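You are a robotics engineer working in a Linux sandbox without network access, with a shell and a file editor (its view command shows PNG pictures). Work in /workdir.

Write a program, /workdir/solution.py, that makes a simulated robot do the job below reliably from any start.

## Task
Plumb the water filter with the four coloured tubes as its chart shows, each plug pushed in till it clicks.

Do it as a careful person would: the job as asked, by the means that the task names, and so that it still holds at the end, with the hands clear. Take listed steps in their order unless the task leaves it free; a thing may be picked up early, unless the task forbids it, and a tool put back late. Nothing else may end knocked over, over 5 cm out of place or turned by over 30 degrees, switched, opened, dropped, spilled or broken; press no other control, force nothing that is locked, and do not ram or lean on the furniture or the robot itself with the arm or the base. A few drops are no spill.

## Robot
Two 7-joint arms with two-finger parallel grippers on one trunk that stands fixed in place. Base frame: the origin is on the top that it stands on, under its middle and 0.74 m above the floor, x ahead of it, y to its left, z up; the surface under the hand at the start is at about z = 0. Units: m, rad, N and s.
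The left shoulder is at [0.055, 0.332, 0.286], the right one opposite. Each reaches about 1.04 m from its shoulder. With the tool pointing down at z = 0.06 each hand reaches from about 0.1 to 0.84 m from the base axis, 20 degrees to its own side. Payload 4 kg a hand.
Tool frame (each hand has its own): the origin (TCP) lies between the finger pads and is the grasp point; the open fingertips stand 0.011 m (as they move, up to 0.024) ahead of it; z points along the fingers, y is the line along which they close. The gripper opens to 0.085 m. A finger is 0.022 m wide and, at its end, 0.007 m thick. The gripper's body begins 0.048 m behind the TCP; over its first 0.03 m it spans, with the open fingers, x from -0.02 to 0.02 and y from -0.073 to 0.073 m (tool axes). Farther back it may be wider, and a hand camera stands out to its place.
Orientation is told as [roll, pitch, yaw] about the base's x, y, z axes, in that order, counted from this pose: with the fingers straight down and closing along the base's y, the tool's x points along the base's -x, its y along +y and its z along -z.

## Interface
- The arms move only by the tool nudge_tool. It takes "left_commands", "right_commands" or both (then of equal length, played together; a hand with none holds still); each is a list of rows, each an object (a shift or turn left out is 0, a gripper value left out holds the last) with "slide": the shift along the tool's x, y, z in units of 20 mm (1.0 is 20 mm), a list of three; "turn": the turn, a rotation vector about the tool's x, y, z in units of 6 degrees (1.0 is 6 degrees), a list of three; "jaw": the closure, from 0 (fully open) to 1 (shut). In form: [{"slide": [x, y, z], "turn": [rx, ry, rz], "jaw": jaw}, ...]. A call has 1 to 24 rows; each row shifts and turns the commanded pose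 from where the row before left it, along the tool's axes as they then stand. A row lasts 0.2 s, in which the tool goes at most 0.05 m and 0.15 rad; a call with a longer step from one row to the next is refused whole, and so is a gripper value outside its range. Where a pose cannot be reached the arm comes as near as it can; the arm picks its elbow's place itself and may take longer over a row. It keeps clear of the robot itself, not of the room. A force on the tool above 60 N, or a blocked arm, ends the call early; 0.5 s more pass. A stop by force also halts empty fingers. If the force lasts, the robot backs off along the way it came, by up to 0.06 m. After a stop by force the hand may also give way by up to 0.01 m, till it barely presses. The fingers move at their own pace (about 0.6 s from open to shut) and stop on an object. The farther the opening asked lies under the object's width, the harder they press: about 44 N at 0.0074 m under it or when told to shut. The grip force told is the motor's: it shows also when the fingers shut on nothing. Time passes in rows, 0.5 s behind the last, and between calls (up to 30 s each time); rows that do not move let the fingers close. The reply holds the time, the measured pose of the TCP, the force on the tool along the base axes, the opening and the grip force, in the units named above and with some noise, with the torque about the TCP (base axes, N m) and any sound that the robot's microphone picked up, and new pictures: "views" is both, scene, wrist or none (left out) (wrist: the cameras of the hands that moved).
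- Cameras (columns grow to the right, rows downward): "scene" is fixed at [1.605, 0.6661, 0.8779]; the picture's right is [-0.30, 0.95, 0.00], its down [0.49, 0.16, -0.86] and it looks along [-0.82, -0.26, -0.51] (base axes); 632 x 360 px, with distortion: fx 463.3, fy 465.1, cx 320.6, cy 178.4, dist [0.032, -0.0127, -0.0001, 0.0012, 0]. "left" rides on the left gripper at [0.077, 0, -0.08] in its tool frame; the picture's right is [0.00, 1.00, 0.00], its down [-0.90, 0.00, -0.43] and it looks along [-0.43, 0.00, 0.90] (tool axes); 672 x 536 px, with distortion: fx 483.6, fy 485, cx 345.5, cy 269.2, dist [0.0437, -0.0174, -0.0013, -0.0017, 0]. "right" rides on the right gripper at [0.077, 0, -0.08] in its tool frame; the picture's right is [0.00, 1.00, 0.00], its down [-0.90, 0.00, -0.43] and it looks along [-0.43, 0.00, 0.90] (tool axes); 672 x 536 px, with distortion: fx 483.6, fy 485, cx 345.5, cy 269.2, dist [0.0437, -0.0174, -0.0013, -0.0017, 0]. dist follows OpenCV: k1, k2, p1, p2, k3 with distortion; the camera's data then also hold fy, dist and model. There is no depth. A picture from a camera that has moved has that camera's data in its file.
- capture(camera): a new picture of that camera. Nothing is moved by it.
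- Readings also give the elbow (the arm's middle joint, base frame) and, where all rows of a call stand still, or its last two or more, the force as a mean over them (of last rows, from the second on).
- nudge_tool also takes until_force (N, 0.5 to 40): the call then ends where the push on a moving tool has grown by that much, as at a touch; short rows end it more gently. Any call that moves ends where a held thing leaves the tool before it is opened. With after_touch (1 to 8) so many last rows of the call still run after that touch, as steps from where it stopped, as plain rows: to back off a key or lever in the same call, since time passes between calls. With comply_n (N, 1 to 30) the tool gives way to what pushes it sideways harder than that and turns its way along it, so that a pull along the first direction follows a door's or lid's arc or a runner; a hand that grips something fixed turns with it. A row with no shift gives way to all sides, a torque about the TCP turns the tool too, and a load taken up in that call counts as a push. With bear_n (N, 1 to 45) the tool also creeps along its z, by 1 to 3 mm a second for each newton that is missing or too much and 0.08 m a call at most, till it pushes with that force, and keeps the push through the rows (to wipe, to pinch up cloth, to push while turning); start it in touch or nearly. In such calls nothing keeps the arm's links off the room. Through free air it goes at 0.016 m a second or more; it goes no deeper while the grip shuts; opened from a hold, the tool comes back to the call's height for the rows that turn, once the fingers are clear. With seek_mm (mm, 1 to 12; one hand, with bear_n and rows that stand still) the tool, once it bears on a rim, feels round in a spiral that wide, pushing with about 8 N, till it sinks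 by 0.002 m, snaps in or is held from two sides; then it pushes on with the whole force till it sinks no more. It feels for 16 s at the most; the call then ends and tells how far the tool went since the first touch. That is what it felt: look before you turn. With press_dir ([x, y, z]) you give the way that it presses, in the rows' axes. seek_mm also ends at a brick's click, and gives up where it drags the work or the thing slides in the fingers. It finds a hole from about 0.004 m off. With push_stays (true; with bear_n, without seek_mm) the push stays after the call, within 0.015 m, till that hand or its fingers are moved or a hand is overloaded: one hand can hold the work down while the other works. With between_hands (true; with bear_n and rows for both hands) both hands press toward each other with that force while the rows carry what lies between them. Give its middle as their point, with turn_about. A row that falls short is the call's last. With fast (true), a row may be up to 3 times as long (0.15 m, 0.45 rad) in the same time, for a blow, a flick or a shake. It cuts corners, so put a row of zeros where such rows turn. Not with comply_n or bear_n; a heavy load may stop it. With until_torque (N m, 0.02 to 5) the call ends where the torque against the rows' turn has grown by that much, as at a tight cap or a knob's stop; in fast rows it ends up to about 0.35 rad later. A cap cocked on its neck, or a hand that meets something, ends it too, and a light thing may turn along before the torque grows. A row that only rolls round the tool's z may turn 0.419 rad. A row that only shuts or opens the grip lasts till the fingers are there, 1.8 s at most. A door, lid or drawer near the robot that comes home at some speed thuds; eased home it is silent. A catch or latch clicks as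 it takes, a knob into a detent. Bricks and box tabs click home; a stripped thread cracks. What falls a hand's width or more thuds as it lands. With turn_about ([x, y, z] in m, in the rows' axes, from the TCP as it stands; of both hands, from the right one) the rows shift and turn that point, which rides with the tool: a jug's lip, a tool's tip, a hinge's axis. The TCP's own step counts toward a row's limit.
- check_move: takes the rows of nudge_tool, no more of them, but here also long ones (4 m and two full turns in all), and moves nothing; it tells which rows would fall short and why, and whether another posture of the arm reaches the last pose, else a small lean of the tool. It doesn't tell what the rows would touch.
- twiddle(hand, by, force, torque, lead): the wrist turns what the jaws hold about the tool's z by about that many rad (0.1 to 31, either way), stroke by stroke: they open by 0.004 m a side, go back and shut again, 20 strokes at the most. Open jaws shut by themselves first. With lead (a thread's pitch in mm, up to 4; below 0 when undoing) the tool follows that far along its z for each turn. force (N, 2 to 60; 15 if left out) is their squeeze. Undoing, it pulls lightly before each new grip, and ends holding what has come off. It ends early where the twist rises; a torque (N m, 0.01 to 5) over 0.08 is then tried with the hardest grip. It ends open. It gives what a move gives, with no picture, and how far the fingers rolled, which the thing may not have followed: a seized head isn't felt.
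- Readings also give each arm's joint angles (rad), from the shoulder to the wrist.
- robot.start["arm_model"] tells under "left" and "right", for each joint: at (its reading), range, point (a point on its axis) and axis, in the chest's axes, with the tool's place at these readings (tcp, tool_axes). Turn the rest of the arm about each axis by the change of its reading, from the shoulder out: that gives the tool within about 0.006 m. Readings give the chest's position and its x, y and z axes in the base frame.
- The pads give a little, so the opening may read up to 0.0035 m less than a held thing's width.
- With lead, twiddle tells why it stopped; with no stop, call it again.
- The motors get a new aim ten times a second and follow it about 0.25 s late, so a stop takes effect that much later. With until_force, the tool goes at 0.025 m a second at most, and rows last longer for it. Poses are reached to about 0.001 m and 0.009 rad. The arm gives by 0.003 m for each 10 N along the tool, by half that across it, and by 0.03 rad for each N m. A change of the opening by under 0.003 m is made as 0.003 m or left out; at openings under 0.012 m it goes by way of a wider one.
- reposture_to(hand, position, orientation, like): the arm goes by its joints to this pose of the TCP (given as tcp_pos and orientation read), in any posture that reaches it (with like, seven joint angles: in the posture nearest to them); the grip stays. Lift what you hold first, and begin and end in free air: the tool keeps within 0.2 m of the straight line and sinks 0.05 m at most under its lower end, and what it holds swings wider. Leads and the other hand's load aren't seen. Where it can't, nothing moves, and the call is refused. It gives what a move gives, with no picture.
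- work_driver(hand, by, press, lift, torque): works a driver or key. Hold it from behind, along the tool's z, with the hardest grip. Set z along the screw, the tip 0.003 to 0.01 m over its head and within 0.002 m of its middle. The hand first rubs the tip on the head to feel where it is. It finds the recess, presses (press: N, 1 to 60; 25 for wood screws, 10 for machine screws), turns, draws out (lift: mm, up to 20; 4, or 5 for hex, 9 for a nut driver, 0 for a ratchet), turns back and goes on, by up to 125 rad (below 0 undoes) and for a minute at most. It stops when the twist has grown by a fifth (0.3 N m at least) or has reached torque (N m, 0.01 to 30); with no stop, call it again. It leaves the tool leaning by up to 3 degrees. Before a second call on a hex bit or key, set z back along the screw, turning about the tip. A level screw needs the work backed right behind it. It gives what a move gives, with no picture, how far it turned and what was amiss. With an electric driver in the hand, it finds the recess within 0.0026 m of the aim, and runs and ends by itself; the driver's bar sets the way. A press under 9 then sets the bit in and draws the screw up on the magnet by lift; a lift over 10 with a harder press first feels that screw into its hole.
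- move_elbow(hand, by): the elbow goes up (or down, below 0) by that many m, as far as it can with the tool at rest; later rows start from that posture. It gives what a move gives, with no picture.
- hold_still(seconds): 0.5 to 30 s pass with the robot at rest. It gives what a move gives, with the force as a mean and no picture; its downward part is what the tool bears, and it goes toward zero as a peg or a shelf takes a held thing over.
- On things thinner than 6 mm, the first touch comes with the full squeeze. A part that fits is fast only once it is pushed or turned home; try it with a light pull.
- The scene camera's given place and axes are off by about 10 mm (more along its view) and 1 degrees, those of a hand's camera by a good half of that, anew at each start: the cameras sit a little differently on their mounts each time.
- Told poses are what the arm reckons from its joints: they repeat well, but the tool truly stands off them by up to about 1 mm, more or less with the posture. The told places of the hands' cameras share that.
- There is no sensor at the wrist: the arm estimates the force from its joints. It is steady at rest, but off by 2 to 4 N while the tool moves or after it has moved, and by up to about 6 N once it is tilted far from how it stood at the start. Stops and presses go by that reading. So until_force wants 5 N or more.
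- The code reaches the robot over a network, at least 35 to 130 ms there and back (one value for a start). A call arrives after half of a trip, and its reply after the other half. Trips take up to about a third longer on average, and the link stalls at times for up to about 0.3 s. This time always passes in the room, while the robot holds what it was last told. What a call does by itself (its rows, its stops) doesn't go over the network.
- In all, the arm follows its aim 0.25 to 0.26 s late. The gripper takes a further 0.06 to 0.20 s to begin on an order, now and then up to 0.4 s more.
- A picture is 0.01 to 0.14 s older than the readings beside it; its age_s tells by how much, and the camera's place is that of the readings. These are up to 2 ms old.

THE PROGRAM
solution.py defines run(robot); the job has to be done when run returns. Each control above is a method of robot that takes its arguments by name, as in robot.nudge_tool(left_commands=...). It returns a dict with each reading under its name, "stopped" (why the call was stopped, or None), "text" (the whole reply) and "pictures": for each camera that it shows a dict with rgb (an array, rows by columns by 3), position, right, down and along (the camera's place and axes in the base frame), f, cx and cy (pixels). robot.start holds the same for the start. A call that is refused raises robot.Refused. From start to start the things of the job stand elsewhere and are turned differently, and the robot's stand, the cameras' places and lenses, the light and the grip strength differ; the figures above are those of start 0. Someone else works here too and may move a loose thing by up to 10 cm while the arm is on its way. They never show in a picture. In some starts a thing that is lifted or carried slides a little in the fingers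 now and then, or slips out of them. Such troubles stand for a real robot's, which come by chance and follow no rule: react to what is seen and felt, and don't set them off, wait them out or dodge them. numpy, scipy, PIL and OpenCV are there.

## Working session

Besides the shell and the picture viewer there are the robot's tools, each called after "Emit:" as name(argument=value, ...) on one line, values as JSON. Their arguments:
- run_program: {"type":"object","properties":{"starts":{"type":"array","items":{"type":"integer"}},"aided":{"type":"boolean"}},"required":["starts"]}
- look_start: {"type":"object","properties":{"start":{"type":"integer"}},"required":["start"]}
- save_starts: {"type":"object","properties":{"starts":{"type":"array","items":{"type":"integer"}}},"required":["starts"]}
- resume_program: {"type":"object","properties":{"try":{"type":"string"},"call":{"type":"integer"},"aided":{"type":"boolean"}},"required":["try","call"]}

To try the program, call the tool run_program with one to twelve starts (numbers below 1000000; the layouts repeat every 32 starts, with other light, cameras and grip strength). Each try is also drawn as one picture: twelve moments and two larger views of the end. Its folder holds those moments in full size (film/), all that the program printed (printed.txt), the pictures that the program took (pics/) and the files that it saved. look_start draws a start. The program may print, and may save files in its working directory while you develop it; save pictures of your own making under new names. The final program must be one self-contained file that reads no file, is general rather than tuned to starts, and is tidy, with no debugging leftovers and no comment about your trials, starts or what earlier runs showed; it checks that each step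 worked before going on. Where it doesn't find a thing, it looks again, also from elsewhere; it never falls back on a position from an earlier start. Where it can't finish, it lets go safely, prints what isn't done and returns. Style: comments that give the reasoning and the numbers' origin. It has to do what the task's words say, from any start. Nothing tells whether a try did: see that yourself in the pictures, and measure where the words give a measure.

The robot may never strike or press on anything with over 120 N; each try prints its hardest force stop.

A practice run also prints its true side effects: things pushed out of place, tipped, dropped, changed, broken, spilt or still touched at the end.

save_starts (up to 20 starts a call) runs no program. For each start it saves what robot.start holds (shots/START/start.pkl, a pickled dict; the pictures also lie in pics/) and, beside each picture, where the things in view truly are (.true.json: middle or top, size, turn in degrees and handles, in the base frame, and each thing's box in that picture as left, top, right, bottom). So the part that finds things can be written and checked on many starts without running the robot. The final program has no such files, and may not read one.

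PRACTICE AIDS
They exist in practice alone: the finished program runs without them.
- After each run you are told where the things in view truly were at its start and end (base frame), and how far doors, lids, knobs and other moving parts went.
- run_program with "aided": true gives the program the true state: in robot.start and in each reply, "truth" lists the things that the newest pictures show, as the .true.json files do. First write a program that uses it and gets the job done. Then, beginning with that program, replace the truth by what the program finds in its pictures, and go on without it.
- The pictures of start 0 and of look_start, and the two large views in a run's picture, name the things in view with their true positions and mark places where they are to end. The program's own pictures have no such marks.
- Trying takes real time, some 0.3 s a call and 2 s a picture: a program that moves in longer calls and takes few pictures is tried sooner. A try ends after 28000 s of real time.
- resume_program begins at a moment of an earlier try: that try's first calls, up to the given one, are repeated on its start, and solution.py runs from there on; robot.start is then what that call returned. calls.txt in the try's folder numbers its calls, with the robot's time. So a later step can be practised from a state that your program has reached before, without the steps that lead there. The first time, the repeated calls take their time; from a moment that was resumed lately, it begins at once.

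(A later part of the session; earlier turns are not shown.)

View /workdir/v/a.png

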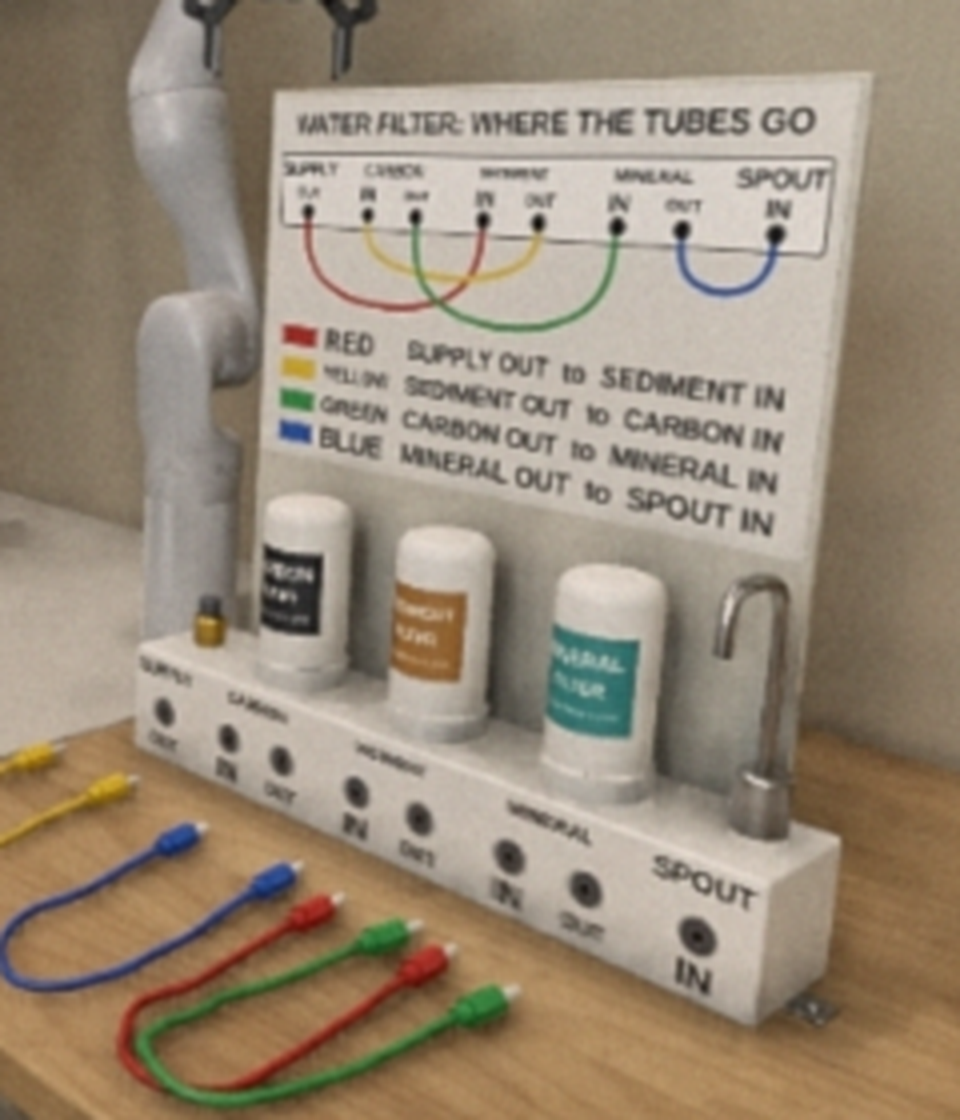

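View /workdir/v/b.png

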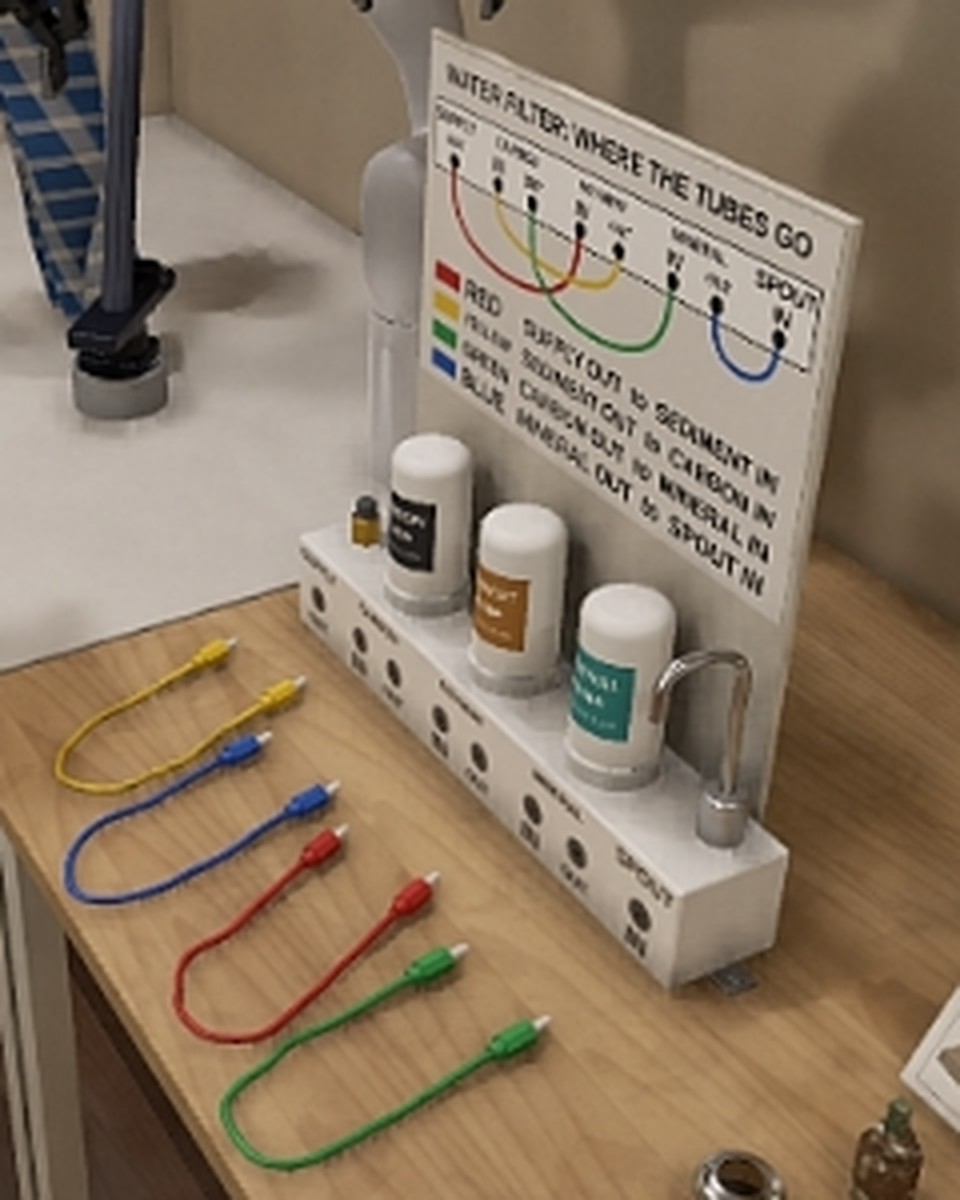

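```bash
cd /workdir; cat > dev.py <<'E'
import numpy as np, cv2, pickle, json
def K(p): return np.array([[p['f'],0,p['cx']],[0,p['fy'],p['cy']],[0,0,1.]])
def Rm(p): return np.array([p['right'],p['down'],p['along']],float)
def ray(p,uv):
    n=cv2.undistortPoints(np.array(uv,float).reshape(-1,1,2),K(p),np.array(p['dist'],float)).reshape(-1,2)
    return np.c_[n,np.ones(len(n))]@Rm(p)
def hit(p,uv,n,d):
    r=ray(p,uv);o=np.array(p['position']);n=np.array(n,float)
    return o+r*((d-o@n)/(r@n))[:,None]
def start(s): return pickle.load(open(f'/workdir/shots/{s}/start.pkl','rb'))
E
python3 -c "
from dev import *
np.set_printoptions(precision=3,suppress=True)
for s,off,A,B,C,pts,chart in [(0,(260,40),(300,618),(668,988),(775,945),[(318,598),(360,640),(393,673),(440,718),(479,757),(532,808),(576,853),(640,914),(300,537),(675,893),(655,720)],[(432,30),(855,222),(420,365),(783,622),(455,161),(780,339)]),
  (19,(280,60),(137,745),(755,1025),(828,968),[(163,712),(228,738),(280,760),(355,792),(419,819),(509,857),(584,888),(697,936),(137,645),(770,875),(722,657)],[(275,92),(868,73),(265,450),(805,555),(308,211),(775,234)])]:
    p=start(s)['pictures']['scene']
    f=lambda q:np.array(q)/4+off-0.5
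    a,b,c=hit(p,f([A,B,C]),[0,0,1],0)
    u=(b-a)/np.linalg.norm(b-a); n=np.array([u[1],-u[0],0])
    print(a,b,c,np.linalg.norm(b-a),(c-b)@n,np.degrees(np.arctan2(u[1],u[0])))
    P=hit(p,f(pts),n,n@a); print(np.c_[(P-a)@u,P[:,2]].T)
    P=hit(p,f(chart),n,n@c); print(np.c_[(P-a)@u,P[:,2]].T)
"
```

```text
[0.297 0.299 0.   ] [0.654 0.656 0.   ] [0.59 0.72 0.  ] 0.5052236657345913 -0.09051283887029585 45.04026205526673
[[ 0.031  0.101  0.153  0.223  0.277  0.345  0.398  0.469 -0.003  0.498
   0.458]
 [ 0.038  0.037  0.036  0.037  0.036  0.036  0.035  0.036  0.08   0.077
   0.187]]
[[0.022 0.463 0.03  0.463 0.063 0.421]
 [0.502 0.502 0.234 0.236 0.415 0.414]]
[0.3   0.291 0.   ] [0.696 0.638 0.   ] [0.634 0.701 0.   ] 0.5260271221145559 -0.08769438360310775 41.30314989950198
[[0.033 0.109 0.165 0.238 0.294 0.365 0.419 0.49  0.    0.528 0.494]
 [0.037 0.037 0.037 0.036 0.036 0.036 0.036 0.036 0.083 0.085 0.193]]
[[0.058 0.502 0.052 0.49  0.095 0.458]
 [0.508 0.491 0.237 0.234 0.421 0.409]]
```

```bash
cd /workdir; python3 -c "
from dev import *
np.set_printoptions(precision=3,suppress=True)
p=start(16)['pictures']['scene']
print(hit(p,[(313,197),(441,283)],[0,0,1],0))
d=start(16)
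for k in d:
    if 'joint' in k or 'elbow' in k: print(k,d[k])
print(d['arm_model'])
for s in range(32):
    d=start(s); print(s,d['left_joint angles'],d['right_joint angles'],d['pictures']['left']['f'],d['pictures']['right']['f'],d['pictures']['left']['rgb'].shape,d['pictures']['scene']['rgb'].shape)
"
cat > lib0.py <<'E'
import numpy as np, cv2, pickle
from scipy.spatial.transform import Rotation as Rot
R0=np.diag([-1.,1,-1])
def rot_of(rpy): return Rot.from_euler('xyz',rpy).as_matrix()@R0
def rpy_of(R): return Rot.from_matrix(R@R0).as_euler('xyz')
def rv(v): return Rot.from_rotvec(v).as_matrix()
class Hand:
    def __init__(s,robot,side):
        s.r=robot;s.side=side;s.st=robot.start;s.shots=[]
    @property
    def p(s): return np.array(s.st[s.side+'_tcp_pos'])
    @property
    def R(s): return rot_of(s.st[s.side+'_orientation'])
    @property
    def q(s): return np.array(s.st[s.side+'_joint angles'])
    def rows(s,p,R,step=0.04,ang=0.13,jaw=None):
        d=p-s.p; w=Rot.from_matrix(s.R.T@R).as_rotvec()
        n=int(max(1,np.ceil(np.linalg.norm(d)/step),np.ceil(np.linalg.norm(w)/ang)))
        out=[];Rc=s.R
        for i in range(n):
            row={'slide':list(map(float,Rc.T@d/n/0.02)),'turn':list(map(float,w/n/np.radians(6)))}
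            if jaw is not None: row['jaw']=jaw
            out.append(row);Rc=Rc@rv(w/n)
        return out
    def run(s,rows,**k):
        for i in range(0,len(rows),24):
            s.st=s.r.nudge_tool(**{s.side+'_commands':rows[i:i+24]},**k)
            if s.st['stopped']: print('STOP',s.st['stopped']);break
    def move(s,p,R,step=0.04,ang=0.13,jaw=None,**k):
        s.run(s.rows(np.array(p),R,step,ang,jaw),**k)
        print('move t=%.1f'%s.st['clock'],np.round(p,4),'err',np.round(s.p-p,4),np.round(Rot.from_matrix(R@s.R.T).as_rotvec(),3),'q',s.q,'elb',s.st[s.side+'_elbow'],'F',s.st[s.side+'_contact_force'])
    def shot(s,cam=None):
        r=s.r.capture(camera=cam or s.side)
        s.shots.append({k:v for k,v in r.items()})
        pickle.dump(s.shots,open('shots.pkl','wb'))
        return r
E
cat lib0.py > solution.py; cat >> solution.py <<'E'
def run(robot):
    h=Hand(robot,'right')
    a=np.array([0.42,-0.20,0]); ang=np.radians(-45)
    from_=np.array
    a,b=np.array(A),np.array(B); U=(b-a)/np.linalg.norm(b-a); W=np.array([U[1],-U[0],0]); Z=np.array([0,0,1.])
    def P(u,w,z): return a+u*U+w*W+z*Z
    def T(tilt,yaw=0,roll=0):
        R=np.c_[W,np.cross(-Z,W),-Z]
        return rv(Z*np.radians(yaw))@rv(W*np.radians(roll))@rv(np.cross(Z,W)*np.radians(tilt))@R
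    h.move(P(0.1,0.2,0.45),h.R)
    r=h.shot(); print(r['text'], r.keys())
    h.move(P(0.15,0.2,0.35),T(0));h.shot()
    h.move(P(0.25,0.2,0.35),T(40));h.shot()
    h.move(P(0.25,0.2,0.35),T(60));h.shot()
    h.move(P(0.25,0.2,0.2),T(20));h.shot()
    h.move(P(0.25,0.15,0.2),T(-15));h.shot()
    for u in (0.08,0.2,0.32,0.42):
        h.move(P(u,0.09,0.08),T(20,0,10 if u>0.3 else 0));h.shot()
    h.move(P(0.3,0.15,0.2),T(20,30,0));h.shot()
    h.move(P(0.3,0.15,0.2),T(20,-30,0));h.shot()
    h.shot('scene')
E
```

```text
[[ 0.363 -0.227  0.   ]
 [ 0.731 -0.609  0.   ]]
left_joint angles [0.876, 0.431, 0.079, 0.812, -0.035, 1.901, 2.325]
left_elbow [0.1771, 0.1979, 0.6681]
right_joint angles [-0.648, -0.056, -0.222, 1.421, -0.014, 1.773, -2.723]
right_elbow [0.0371, -0.319, 0.7061]
{'left': {'at': [0.87703, 0.43057, 0.07854, 0.81175, -0.03456, 1.90049, 2.3246], 'range': [[-3.05433, 3.05433], [-2.19911, 2.19911], [-3.05433, 3.05433], [0.03491, 2.53073], [-3.05433, 3.05433], [-2.04204, 2.04204], [-3.05433, 3.05433]], 'point': [[0.06, 0.33, -0.1283], [0.0641, 0.3334, 0.0], [0.1252, 0.27, 0.1912], [0.1768, 0.1981, 0.3822], [0.3072, 0.0499, 0.4494], [0.3757, -0.0233, 0.4837], [0.3755, -0.0234, 0.3162]], 'axis': [[0.0, 0.0, -1.0], [0.7688, 0.6395, 0.0], [0.2669, -0.3209, 0.9087], [0.7209, 0.6923, 0.0327], [0.6477, -0.6898, 0.3236], [0.729, 0.6845, 0.0], [-0.0001, 0.0001, -1.0]], 'slides': [False, False, False, False, False, False, False], 'tcp': [0.3755, -0.0234, 0.1742], 'tool_axes': [[-1.0, -0.0002, 0.0001], [-0.0002, 1.0, 0.0001], [-0.0001, 0.0001, -1.0]]}, 'right': {'at': [-0.64769, -0.05585, -0.22201, 1.42105, -0.01379, 1.77343, -2.72306], 'range': [[-3.05433, 3.05433], [-2.19911, 2.19911], [-3.05433, 3.05433], [0.03491, 2.53073], [-3.05433, 3.05433], [-2.04204, 2.04204],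 [-3.05433, 3.05433]], 'point': [[0.06, -0.33, -0.1283], [0.0568, -0.3343, 0.0], [0.0436, -0.3323, 0.2101], [0.0368, -0.3194, 0.4201], [0.2255, -0.3975, 0.4622], [0.3202, -0.4399, 0.4837], [0.3206, -0.4397, 0.3162]], 'axis': [[0.0, 0.0, 1.0], [0.6033, 0.7975, 0.0], [0.0445, -0.0337, -0.9984], [0.4132, 0.9105, -0.0123], [-0.8927, 0.4024, -0.2027], [0.4107, 0.9118, 0.0013], [-0.0018, -0.0006, 1.0]], 'slides': [False, False, False, False, False, False, False], 'tcp': [0.3208, -0.4396, 0.1742], 'tool_axes': [[-1.0, 0.0047, -0.0018], [0.0047, 1.0, 0.0006], [0.0018, 0.0006, -1.0]]}}
0 [-1.126, -0.227, -0.597, 1.342, -0.138, 1.986, -2.658] [0.908, 0.531, 0.01, 0.646, -0.005, 1.963, 2.239] 483.6 483.6 (536, 672, 3) (360, 632, 3)
1 [-0.904, -0.264, -0.414, 1.559, -0.108, 1.824, -2.665] [0.89, 0.539, 0.007, 0.559, -0.003, 2.044, 2.257] 483.6 483.6 (536, 672, 3) (360, 632, 3)
2 [-0.176, 0.372, 0.545, 0.942, -0.199, 1.873, -2.513] [0.833, 0.426, -0.003, 0.815, 0.0, 1.897, 2.306] 483.6 483.6 (536, 672, 3) (360, 632, 3)
3 [-1.182, -0.284, -0.614, 1.538, -0.168, 1.834, -2.601] [0.895, 0.487, 0.04, 0.719, -0.021, 1.934, 2.274] 483.6 483.6 (536, 672, 3) (360, 632, 3)
4 [-1.148, -0.246, -0.579, 1.375, -0.145, 1.97, -2.616] [0.899, 0.503, 0.03, 0.693, -0.016, 1.944, 2.262] 483.6 483.6 (536, 672, 3) (360, 632, 3)
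5 [0.915, -0.295, 0.4, 1.587, 0.117, 1.827, 2.641] [0.843, 0.44, -0.005, 0.796, 0.002, 1.904, 2.295] 483.6 483.6 (536, 672, 3) (360, 632, 3)
6 [1.18, -0.318, 0.532, 1.482, 0.171, 1.93, 2.532] [0.833, 0.403, 0.024, 0.852, -0.01, 1.885, 2.328] 483.6 483.6 (536, 672, 3) (360, 632, 3)
7 [-1.183, -0.305, -0.545, 1.559, -0.162, 1.843, -2.527] [0.885, 0.471, 0.044, 0.747, -0.021, 1.925, 2.288] 483.6 483.6 (536, 672, 3) (360, 632, 3)
8 [1.29, -0.515, 0.527, 2.004, 0.532, 1.175, 2.271] [1.14, -0.309, 0.51, 1.435, 0.162, 1.974, 2.555] 483.6 483.6 (536, 672, 3) (360, 632, 3)
9 [1.335, -0.41, 0.567, 1.607, 0.227, 1.878, 2.405] [0.852, 0.452, 0.051, 0.684, -0.024, 2.005, 2.325] 483.6 483.6 (536, 672, 3) (360, 632, 3)
10 [2.084, -0.506, 1.204, 1.623, 0.473, 1.698, 2.279] [1.285, -0.368, 0.541, 1.436, 0.208, 2.016, 2.459] 483.6 483.6 (536, 672, 3) (360, 632, 3)
11 [-1.112, -0.269, -0.585, 1.538, -0.154, 1.827, -2.637] [0.934, 0.525, 0.082, 0.656, -0.044, 1.962, 2.264] 483.6 483.6 (536, 672, 3) (360, 632, 3)
12 [1.257, -0.506, 0.517, 2.004, 0.515, 1.161, 2.293] [-1.182, -0.255, -0.565, 1.36, -0.148, 1.993, -2.573] 483.6 483.6 (536, 672, 3) (360, 632, 3)
13 [0.927, -0.288, 0.408, 1.581, 0.115, 1.824, 2.637] [0.946, 0.539, 0.091, 0.627, -0.049, 1.974, 2.255] 483.6 483.6 (536, 672, 3) (360, 632, 3)
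14 [0.895, 0.529, -0.017, 0.651, 0.01, 1.963, 2.236] [-1.356, -0.258, -0.834, 1.403, -0.201, 1.908, -2.67] 483.6 483.6 (536, 672, 3) (360, 632, 3)
15 [0.904, -0.319, 0.382, 1.529, 0.124, 1.908, 2.644] [0.904, 0.518, 0.017, 0.665, -0.01, 1.957, 2.248] 483.6 483.6 (536, 672, 3) (360, 632, 3)
16 [0.876, 0.431, 0.079, 0.812, -0.035, 1.901, 2.325] [-0.648, -0.056, -0.222, 1.421, -0.014, 1.773, -2.723] 483.6 483.6 (536, 672, 3) (360, 632, 3)
17 [1.129, -0.363, 0.478, 1.503, 0.176, 1.955, 2.529] [0.806, 0.445, -0.04, 0.7, 0.019, 1.997, 2.306] 483.6 483.6 (536, 672, 3) (360, 632, 3)
18 [-0.806, -0.216, -0.33, 1.332, -0.077, 2.012, -2.691] [0.819, 0.386, 0.023, 0.883, -0.01, 1.874, 2.344] 483.6 483.6 (536, 672, 3) (360, 632, 3)
19 [-0.826, -0.218, -0.333, 1.326, -0.079, 2.019, -2.681] [0.833, 0.401, 0.026, 0.857, -0.01, 1.883, 2.33] 483.6 483.6 (536, 672, 3) (360, 632, 3)
20 [-0.14, 0.159, 0.356, 1.201, -0.056, 1.792, -2.662] [0.867, 0.452, 0.03, 0.778, -0.014, 1.913, 2.297] 483.6 483.6 (536, 672, 3) (360, 632, 3)
21 [0.953, -0.419, 0.367, 1.772, 0.314, 1.288, 2.546] [-0.806, -0.068, -0.337, 1.429, -0.023, 1.775, -2.674] 483.6 483.6 (536, 672, 3) (360, 632, 3)
22 [0.843, 0.456, -0.026, 0.775, 0.014, 1.911, 2.281] [-0.15, -0.016, 0.138, 1.386, 0.002, 1.772, -2.854] 483.6 483.6 (536, 672, 3) (360, 632, 3)
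23 [0.775, -0.314, 0.316, 1.473, 0.103, 1.965, 2.707] [0.833, 0.41, 0.019, 0.845, -0.009, 1.887, 2.323] 483.6 483.6 (536, 672, 3) (360, 632, 3)
24 [0.878, -0.316, 0.374, 1.599, 0.117, 1.834, 2.651] [0.883, 0.476, 0.03, 0.735, -0.014, 1.929, 2.279] 483.6 483.6 (536, 672, 3) (360, 632, 3)
25 [0.73, 0.572, -0.504, 0.628, 0.29, 1.984, 2.096] [1.286, -0.374, 0.538, 1.447, 0.209, 2.011, 2.452] 483.6 483.6 (536, 672, 3) (360, 632, 3)
26 [0.897, -0.41, 0.34, 1.77, 0.288, 1.279, 2.578] [-0.632, -0.063, -0.194, 1.428, -0.012, 1.777, -2.705] 483.6 483.6 (536, 672, 3) (360, 632, 3)
27 [1.127, -0.265, 0.529, 1.4, 0.145, 1.97, 2.583] [0.895, 0.489, 0.04, 0.717, -0.021, 1.936, 2.274] 483.6 483.6 (536, 672, 3) (360, 632, 3)
28 [1.206, -0.347, 0.543, 1.59, 0.182, 1.847, 2.503] [0.904, 0.518, 0.017, 0.667, -0.01, 1.953, 2.25] 483.6 483.6 (536, 672, 3) (360, 632, 3)
29 [0.503, -0.356, 0.152, 1.686, 0.103, 1.311, 2.793] [-1.346, -0.281, -0.75, 1.431, -0.202, 1.911, -2.595] 483.6 483.6 (536, 672, 3) (360, 632, 3)
30 [0.173, 0.185, 0.764, 1.206, -0.131, 1.801, -2.588] [0.798, 0.435, -0.049, 0.733, 0.023, 1.976, 2.307] 483.6 483.6 (536, 672, 3) (360, 632, 3)
31 [1.218, -0.346, 0.55, 1.588, 0.185, 1.847, 2.498] [0.831, 0.4, 0.028, 0.86, -0.01, 1.881, 2.334] 483.6 483.6 (536, 672, 3) (360, 632, 3)
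```

```bash
cd /workdir; sed -i 's/^def run(robot):/A=(0.363,-0.227,0);B=(0.731,-0.609,0)\ndef run(robot):/' solution.py
```

```text
(no output)
```

Emit:
run_program(starts=[16])

```text
start 16: the program ran to its end; ended at 22 s after 25 calls; force stops 0; side effects: none; picture: runs/003_start16/film.png
truly, at the start (base frame, m): red tube middle [0.467, -0.626, 0.004]; red tube plug middle [0.497, -0.511, 0.008], turned -34.0 degrees; red tube plug middle [0.563, -0.555, 0.008], turned -34.0 degrees; yellow tube middle [0.315, -0.432, 0.004]; yellow tube plug middle [0.323, -0.313, 0.008], turned -23.0 degrees; yellow tube plug middle [0.396, -0.345, 0.008], turned -23.0 degrees; green tube middle [0.402, -0.748, 0.003]; green tube plug middle [0.439, -0.634, 0.008], turned -38.0 degrees; green tube plug middle [0.504, -0.684, 0.008], turned -38.0 degrees; blue tube middle [0.343, -0.571, 0.004]; blue tube plug middle [0.381, -0.458, 0.008], turned -38.0 degrees; blue tube plug middle [0.444, -0.507, 0.008], turned -38.0 degrees
truly, at the end (base frame, m): red tube middle [0.467, -0.626, 0.004]; red tube plug middle [0.497, -0.511, 0.008], turned -34.0 degrees; red tube plug middle [0.563, -0.555, 0.008], turned -34.0 degrees; yellow tube middle [0.315, -0.432, 0.004]; yellow tube plug middle [0.323, -0.313, 0.008], turned -23.0 degrees; yellow tube plug middle [0.396, -0.345, 0.008], turned -23.0 degrees; green tube middle [0.402, -0.748, 0.003]; green tube plug middle [0.439, -0.634, 0.008], turned -38.0 degrees; green tube plug middle [0.504, -0.684, 0.008], turned -38.0 degrees; blue tube middle [0.343, -0.571, 0.004]; blue tube plug middle [0.381, -0.458, 0.008], turned -38.0 degrees; blue tube plug middle [0.444, -0.507, 0.008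], turned -38.0 degrees; chrome dome cover middle [0.776, -0.79, 0.016], turned -45.0 degrees
move t=0.8 [ 0.2883 -0.4378  0.45  ] err [-0.0006  0.0001 -0.0006] [-0.002  0.003 -0.001] q [-0.674 -0.138 -0.178  1.525 -0.028  1.749 -2.655] elb [0.0112, -0.298, 0.702] F [-0.6, -1.0, 1.5]
taken dict_keys(['stopped', 'text', 'taken', 'pictures'])
move t=2.6 [ 0.323  -0.4738  0.35  ] err [ 0.0002 -0.0003 -0.0002] [ 0.002 -0.008 -0.001] q [-0.62  -0.017 -0.119  1.738  0.003  1.426 -1.873] elb [0.0499, -0.3299, 0.707] F [-0.7, -1.4, 0.3]
move t=4.5 [ 0.3924 -0.5458  0.35  ] err [-0.0004 -0.0015  0.0005] [-0.004  0.006  0.003] q [-0.979  0.251  0.143  1.669 -0.702  1.503 -1.105] elb [0.115, -0.4211, 0.6929] F [-1.4, -1.2, -0.4]
move t=5.8 [ 0.3924 -0.5458  0.35  ] err [-0.0001  0.0018  0.0002] [ 0.004 -0.003 -0.004] q [-1.136  0.386  0.136  1.756 -0.929  1.646 -0.84 ] elb [0.1218, -0.4762, 0.6751] F [-1.4, -0.8, 0.8]
move t=7.6 [ 0.3924 -0.5458  0.2   ] err [ 0.0005 -0.0006 -0.0002] [ 0.001  0.003 -0.002] q [-0.737  0.333  0.148  1.901 -0.482  0.991 -1.213] elb [0.159, -0.4269, 0.683] F [-0.9, 0.2, 0.6]
move t=9.5 [ 0.4284 -0.5111  0.2   ] err [0.0004 0.0004 0.0002] [-0.003 -0.003  0.009] q [-0.033  0.452  0.37   1.7    0.086  1.133 -2.046] elb [0.2451, -0.342, 0.6629] F [0.0, -0.1, 0.7]
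move t=11.8 [ 0.3537 -0.3471  0.08  ] err [-0.0006 -0.0001 -0.0003] [ 0.002  0.002 -0.007] q [-0.806  0.447 -0.522  2.498 -0.808  0.129 -1.227] elb [0.1799, -0.463, 0.6669] F [-0.7, -0.9, 0.3]
move t=13.3 [ 0.4369 -0.4335  0.08  ] err [ 0.0001 -0.0011 -0.0007] [-0.001 -0.005  0.002] q [-0.672  0.532 -0.182  2.149 -0.592  0.442 -1.323] elb [0.2231, -0.4669, 0.6491] F [-0.4, -0.5, 0.9]
move t=15.3 [ 0.5202 -0.5199  0.08  ] err [-0.0007  0.0002  0.0016] [-0.002  0.001 -0.001] q [-0.689  0.623 -0.154  1.939 -0.576  0.396 -1.253] elb [0.245, -0.4899, 0.6279] F [-1.5, -0.7, 0.1]
move t=16.6 [ 0.5896 -0.5919  0.08  ] err [-0.0003 -0.0005  0.0001] [-0.002  0.001 -0.003] q [-0.665  0.771 -0.065  1.587 -0.483  0.609 -1.342] elb [0.2869, -0.515, 0.588] F [-0.4, -1.1, 1.2]
move t=19.0 [ 0.4631 -0.5471  0.2   ] err [ 0.0006  0.0019 -0.0012] [0.007 0.005 0.007] q [-0.773  0.541 -0.106  1.555 -0.284  1.19  -1.054] elb [0.2111, -0.4849, 0.647] F [0.2, -0.3, -0.2]
move t=21.5 [ 0.4631 -0.5471  0.2   ] err [-0.0003  0.      0.    ] [-0.004 -0.004 -0.002] q [-0.618  0.333  0.086  1.895 -0.456  0.759 -1.894] elb [0.17, -0.415, 0.683] F [1.0, -0.9, 0.0]
```

```bash
cd /workdir; ls runs/003_start16 runs/003_start16/pics; cat runs/003_start16/calls.txt | head; python3 -c "
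from PIL import Image
import glob
f=sorted(glob.glob('runs/003_start16/pics/*right.png'));print(f)
W=Image.new('RGB',(672*3,536*2))
for i,x in enumerate(f[1:7]): W.paste(Image.open(x),((i%3)*672,(i//3)*536))
W.save('v/a.png')
W=Image.new('RGB',(672*3,536*2))
for i,x in enumerate(f[7:13]): W.paste(Image.open(x),((i%3)*672,(i//3)*536))
W.save('v/b.png')
"
```

```text
runs/003_start16:
calls.txt
film
film.png
pics
printed.txt
shots.pkl
solution.py

runs/003_start16/pics:
000_left.json
000_left.png
000_right.json
000_right.png
000_scene.json
000_scene.png
002_right.json
002_right.png
004_right.json
004_right.png
006_right.json
006_right.png
009_right.json
009_right.png
011_right.json
011_right.png
013_right.json
013_right.png
016_right.json
016_right.png
018_right.json
018_right.png
020_right.json
020_right.png
022_right.json
022_right.png
025_right.json
025_right.png
027_right.json
027_right.png
028_scene.json
028_scene.png
1 0.8 s nudge_tool
2 0.9 s capture
3 2.6 s nudge_tool
4 2.7 s capture
5 4.5 s nudge_tool
6 4.6 s capture
7 5.8 s nudge_tool
8 5.8 s capture
9 7.6 s nudge_tool
10 7.7 s capture
['runs/003_start16/pics/000_right.png', 'runs/003_start16/pics/002_right.png', 'runs/003_start16/pics/004_right.png', 'runs/003_start16/pics/006_right.png', 'runs/003_start16/pics/009_right.png', 'runs/003_start16/pics/011_right.png', 'runs/003_start16/pics/013_right.png', 'runs/003_start16/pics/016_right.png', 'runs/003_start16/pics/018_right.png', 'runs/003_start16/pics/020_right.png', 'runs/003_start16/pics/022_right.png', 'runs/003_start16/pics/025_right.png', 'runs/003_start16/pics/027_right.png']
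```

View /workdir/v/a.png

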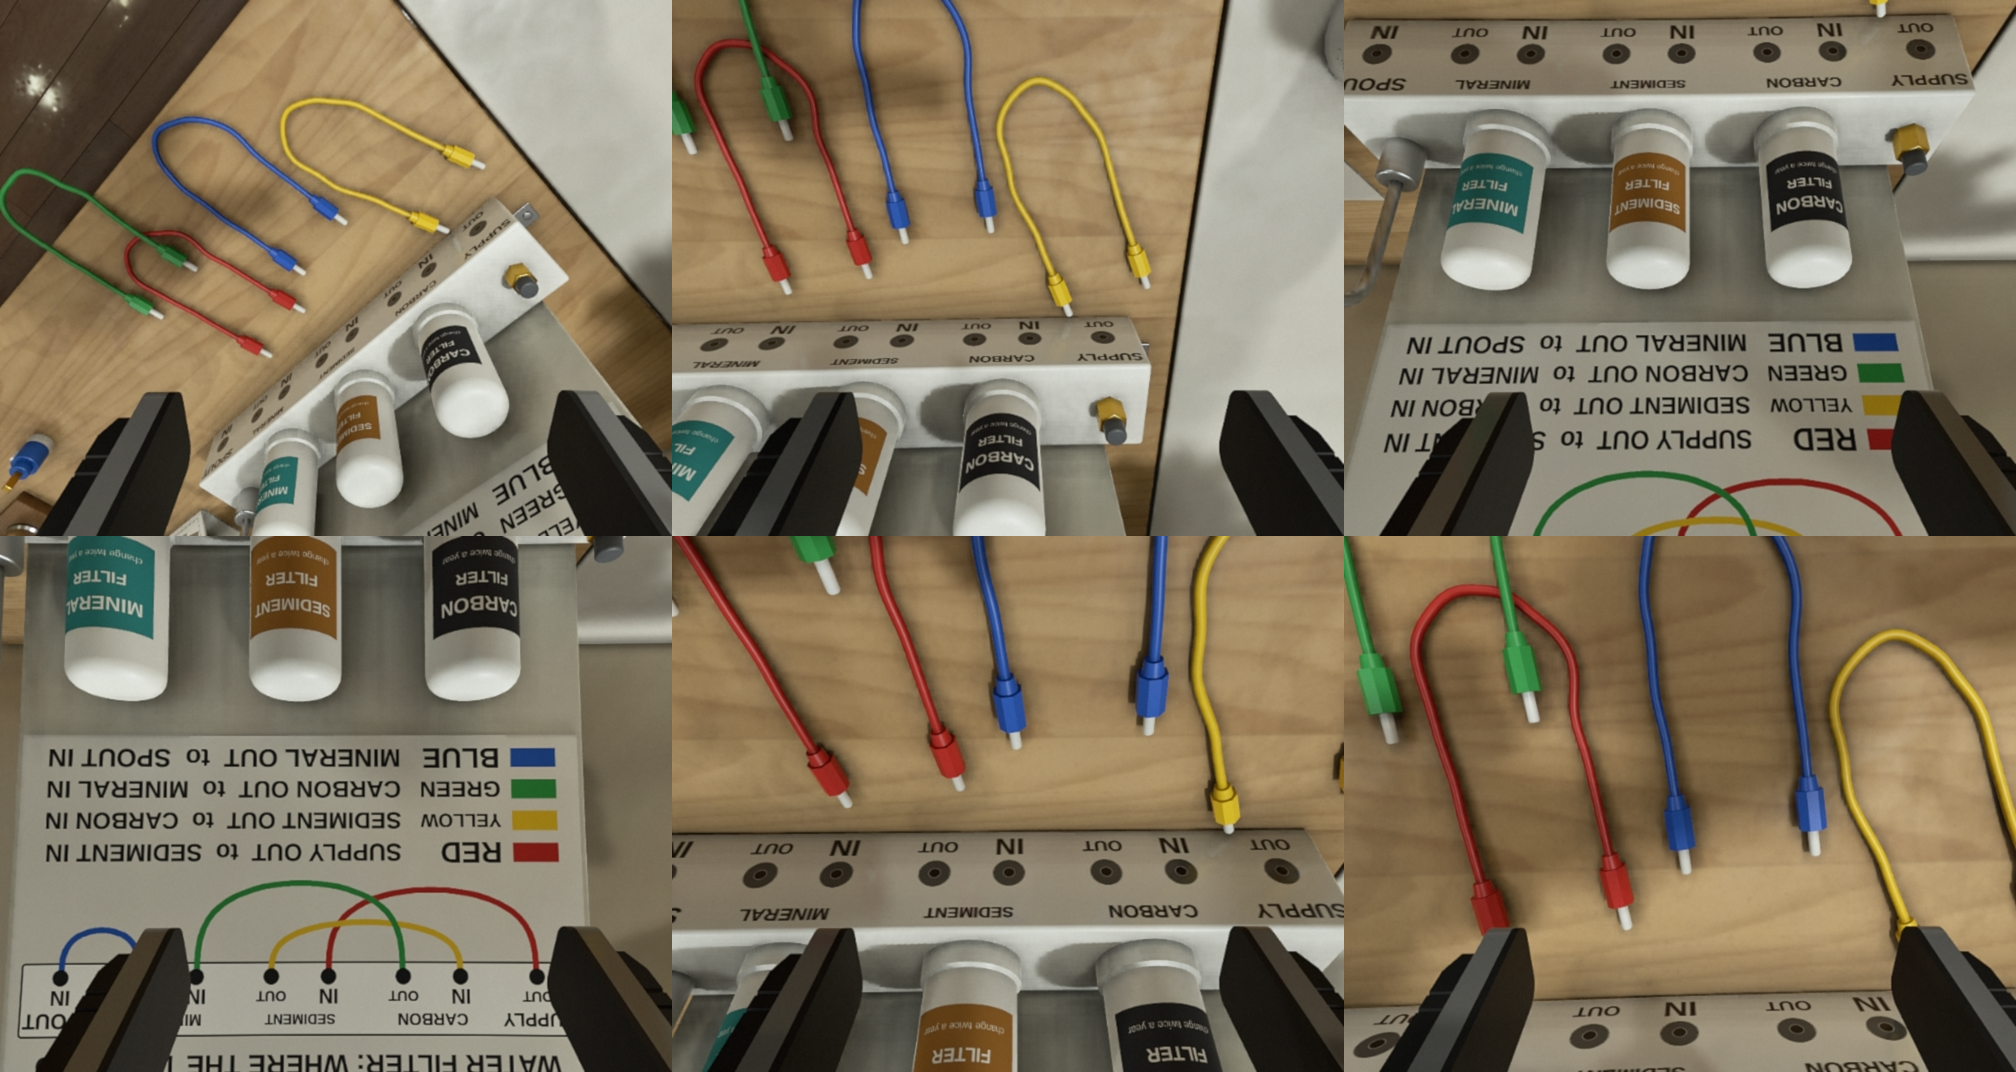

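View /workdir/v/b.png

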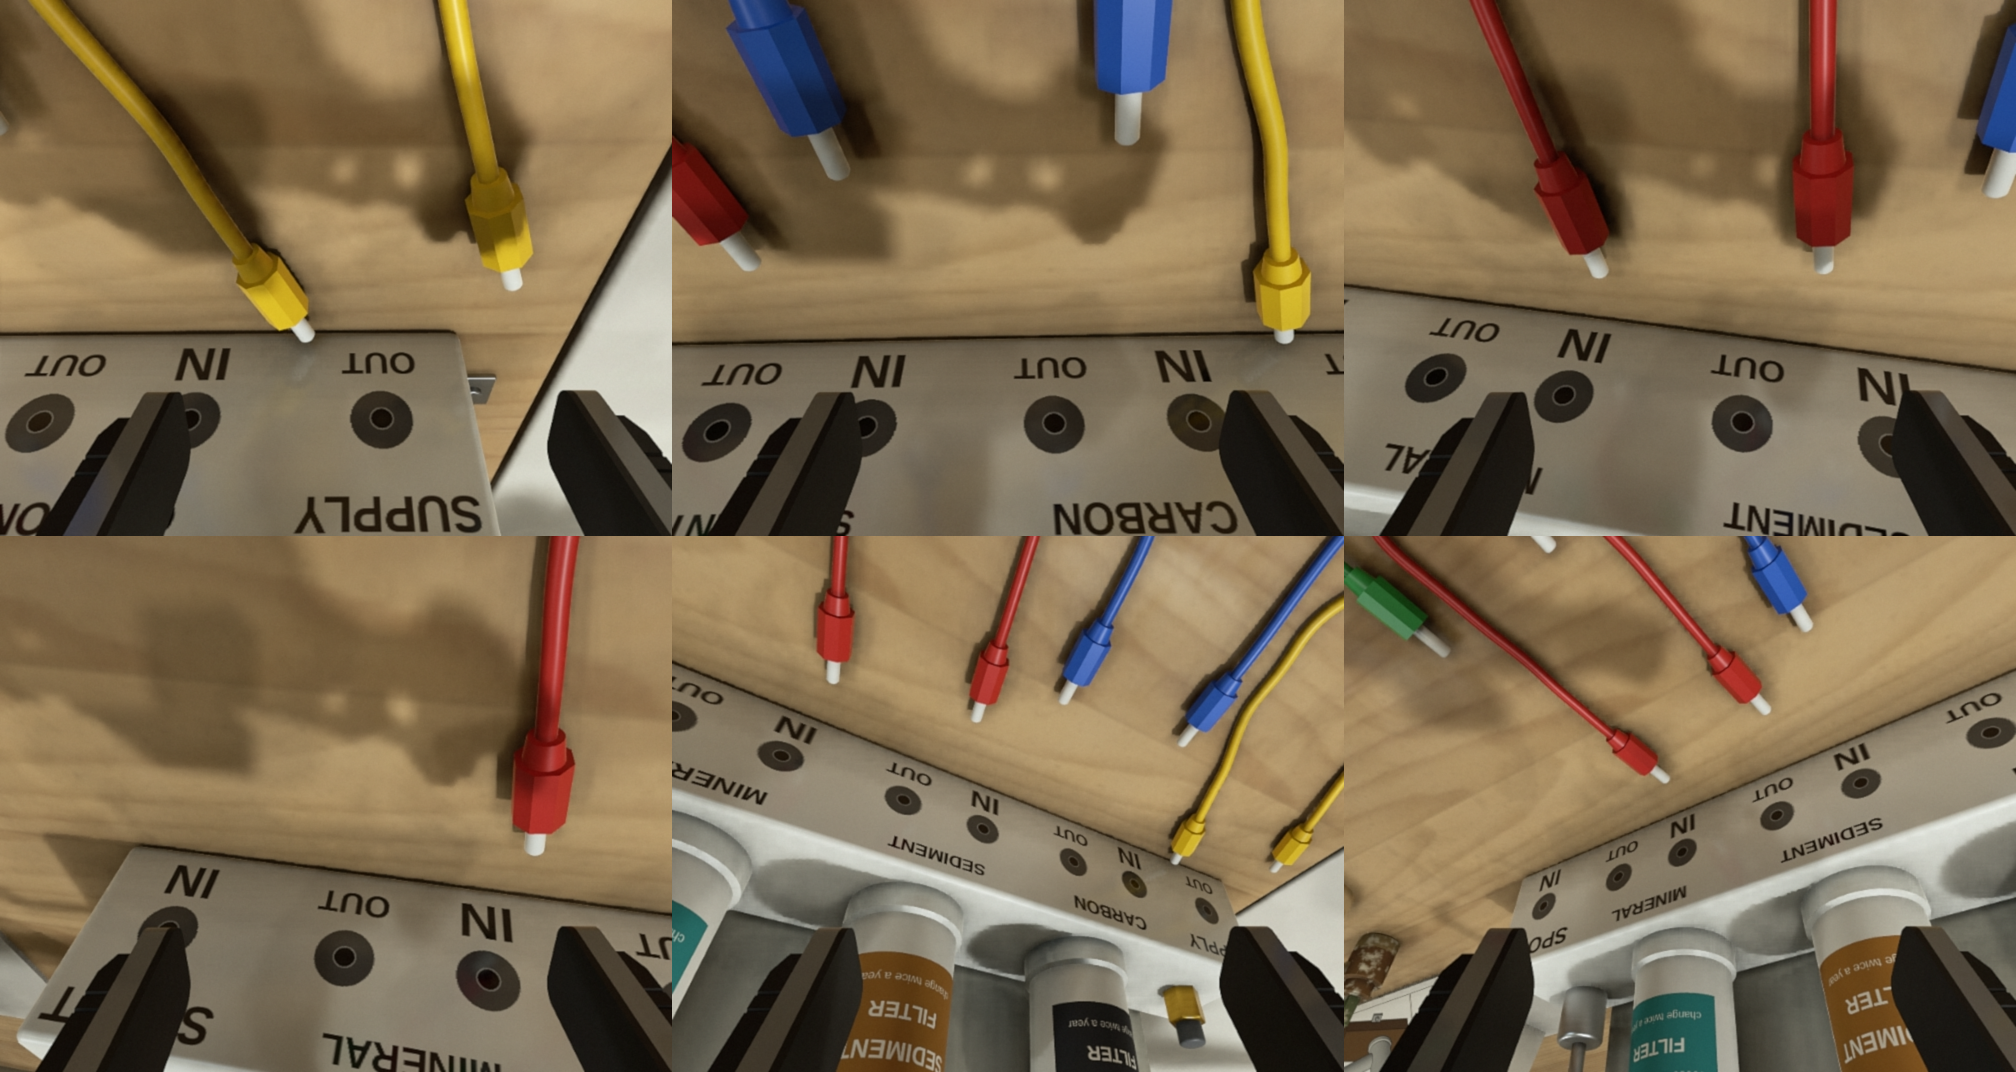

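```bash
cd /workdir; python3 -c "
from PIL import Image
W=Image.new('RGB',(1600,800))
W.paste(Image.open('runs/003_start16/pics/016_right.png').crop((330,370,430,470)).resize((400,400),Image.LANCZOS),(0,0))
W.paste(Image.open('runs/003_start16/pics/018_right.png').crop((0,380,100,480)).resize((400,400),Image.LANCZOS),(400,0))
W.paste(Image.open('runs/003_start16/pics/022_right.png').crop((440,395,540,495)).resize((400,400),Image.LANCZOS),(800,0))
W.paste(Image.open('runs/003_start16/pics/025_right.png').crop((435,325,485,375)).resize((400,400),Image.LANCZOS),(1200,0))
W.paste(Image.open('runs/003_start16/pics/018_right.png').crop((0,0,200,200)).resize((400,400),Image.LANCZOS),(0,400))
W.paste(Image.open('runs/003_start16/pics/022_right.png').crop((440,150,640,350)).resize((400,400),Image.LANCZOS),(400,400))
W.paste(Image.open('runs/003_start16/pics/013_right.png').crop((130,70,260,200)).resize((400,400),Image.LANCZOS),(800,400))
W.paste(Image.open('runs/003_start16/pics/013_right.png').crop((280,220,410,350)).resize((400,400),Image.LANCZOS),(1200,400))
W.save('v/a.png')
"
cat > ba0.py <<'E'
from dev import *
from scipy.optimize import least_squares
from scipy.spatial.transform import Rotation as Rot
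np.set_printoptions(precision=4,suppress=True,linewidth=160)
S=pickle.load(open('runs/003_start16/shots.pkl','rb'))
P=[s['pictures']['right'] for s in S if 'right' in s['pictures']]
print(P[0].keys())
def ellipses(p):
    g=cv2.cvtColor(p['rgb'],cv2.COLOR_RGB2GRAY).astype(np.float32)
    bg=cv2.morphologyEx(cv2.GaussianBlur(g,(0,0),1.5),cv2.MORPH_CLOSE,cv2.getStructuringElement(cv2.MORPH_ELLIPSE,(71,71)))
    m=(cv2.GaussianBlur(g,(0,0),0.7)<0.7*bg).astype(np.uint8)
    out=[]
    for c in cv2.findContours(m,cv2.RETR_LIST,cv2.CHAIN_APPROX_NONE)[0]:
        if len(c)<25: continue
        e=cv2.fitEllipse(c);A=cv2.contourArea(c)
        if abs(A/(np.pi*e[1][0]*e[1][1]/4)-1)<0.04 and min(e[1])>8 and max(e[1])<90: out.append(e)
    return out
def proj(p,X,m):
    R=Rm(p);Xc=(X-p['position'])@R.T
    Xc=(Xc-m[:3])@Rot.from_rotvec(m[3:6]).as_matrix()
    return cv2.projectPoints(Xc.reshape(-1,3),np.zeros(3),np.zeros(3),K(p),np.array(p['dist']))[0].reshape(-1,2)
# initial guess from the third view
e=ellipses(P[2]);print([np.round(x[0]) for x in e])
uv=np.array([(577,48),(488,51),(423,52),(338,53),(272,53),(187,54),(121,54),(33,54)])
X=hit(P[2],uv,[0,0,1],0.036);print(X)
m=np.zeros(6)
E_=[ellipses(p) for p in P]
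for it,tol in enumerate([25,10,3]):
    obs=[]
    for i,p in enumerate(P):
        c=np.array([e[0] for e in E_[i]])
        for k,q in enumerate(proj(p,X,m)):
            d=np.linalg.norm(c-q,axis=1)
            if d.min()<tol:
                e=E_[i][d.argmin()]
                obs.append((i,k,np.array(e[0]),e))
    def pts(x,k,i):
        return x[6:].reshape(8,3)[k]
    def f(x):
        XX=x[6:].reshape(8,3);U=XX[7]-XX[0];U[2]=0;U/=np.linalg.norm(U)
        t=np.arange(16)*np.pi/8;ring=0.0105*(np.outer(np.cos(t),U)+np.outer(np.sin(t),[0,0,1]))
        return np.concatenate([np.array(cv2.fitEllipse(proj(P[i],XX[k]+ring,x[:6]).astype(np.float32))[0])-c if False else proj(P[i],XX[k],x[:6])[0]+bias[j]-c for j,(i,k,c,e) in enumerate(obs)]+[x[:3]/0.005*.3,x[3:6]/0.01*.3])
    U=X[7]-X[0];U[2]=0;U/=np.linalg.norm(U);t=np.arange(16)*np.pi/8;ring=0.0105*(np.outer(np.cos(t),U)+np.outer(np.sin(t),[0,0,1]))
    bias=[np.array(cv2.fitEllipse(proj(P[i],X[k]+ring,m).astype(np.float32))[0])-proj(P[i],X[k],m)[0] for i,k,c,e in obs]
    r=least_squares(f,np.r_[m,X.ravel()],loss='soft_l1',x_scale=0.01)
    m=r.x[:6];X=r.x[6:].reshape(8,3)
    print(len(obs),np.sqrt(np.mean(r.fun**2)),m)
print(X);U=X[7]-X[0];U/=np.linalg.norm(U);print((X-X[0])@U,np.diff((X-X[0])@U), (X-X[0])@np.array([U[1],-U[0],0]))
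res=r.fun[:-6].reshape(-1,2)
for i in range(len(P)):
    j=[n for n,o in enumerate(obs) if o[0]==i]
    if j: print(i,len(j),res[j].mean(0),res[j].std(0),[round(obs[n][3][1][1]/cv2.fitEllipse(proj(P[i],X[obs[n][1]]+ring,m).astype(np.float32))[1][1]*21,1) for n in j])
pickle.dump((m,X),open('ba0.pkl','wb'))
E
python3 ba0.py
```

```text
dict_keys(['position', 'right', 'down', 'along', 'f', 'cx', 'cy', 'fy', 'dist', 'model', 'age_s', 'rgb'])Traceback (most recent call last):
  File "/workdir/ba0.py", line 23, in <module>
    e=ellipses(P[2]);print([np.round(x[0]) for x in e])
  File "/workdir/ba0.py", line 16, in ellipses
    if abs(A/(np.pi*e[1][0]*e[1][1]/4)-1)<0.04 and min(e[1])>8 and max(e[1])<90: out.append(e)
           ~^^~~~~~~~~~~~~~~~~~~~~~~~~
ZeroDivisionError: float division by zero
```

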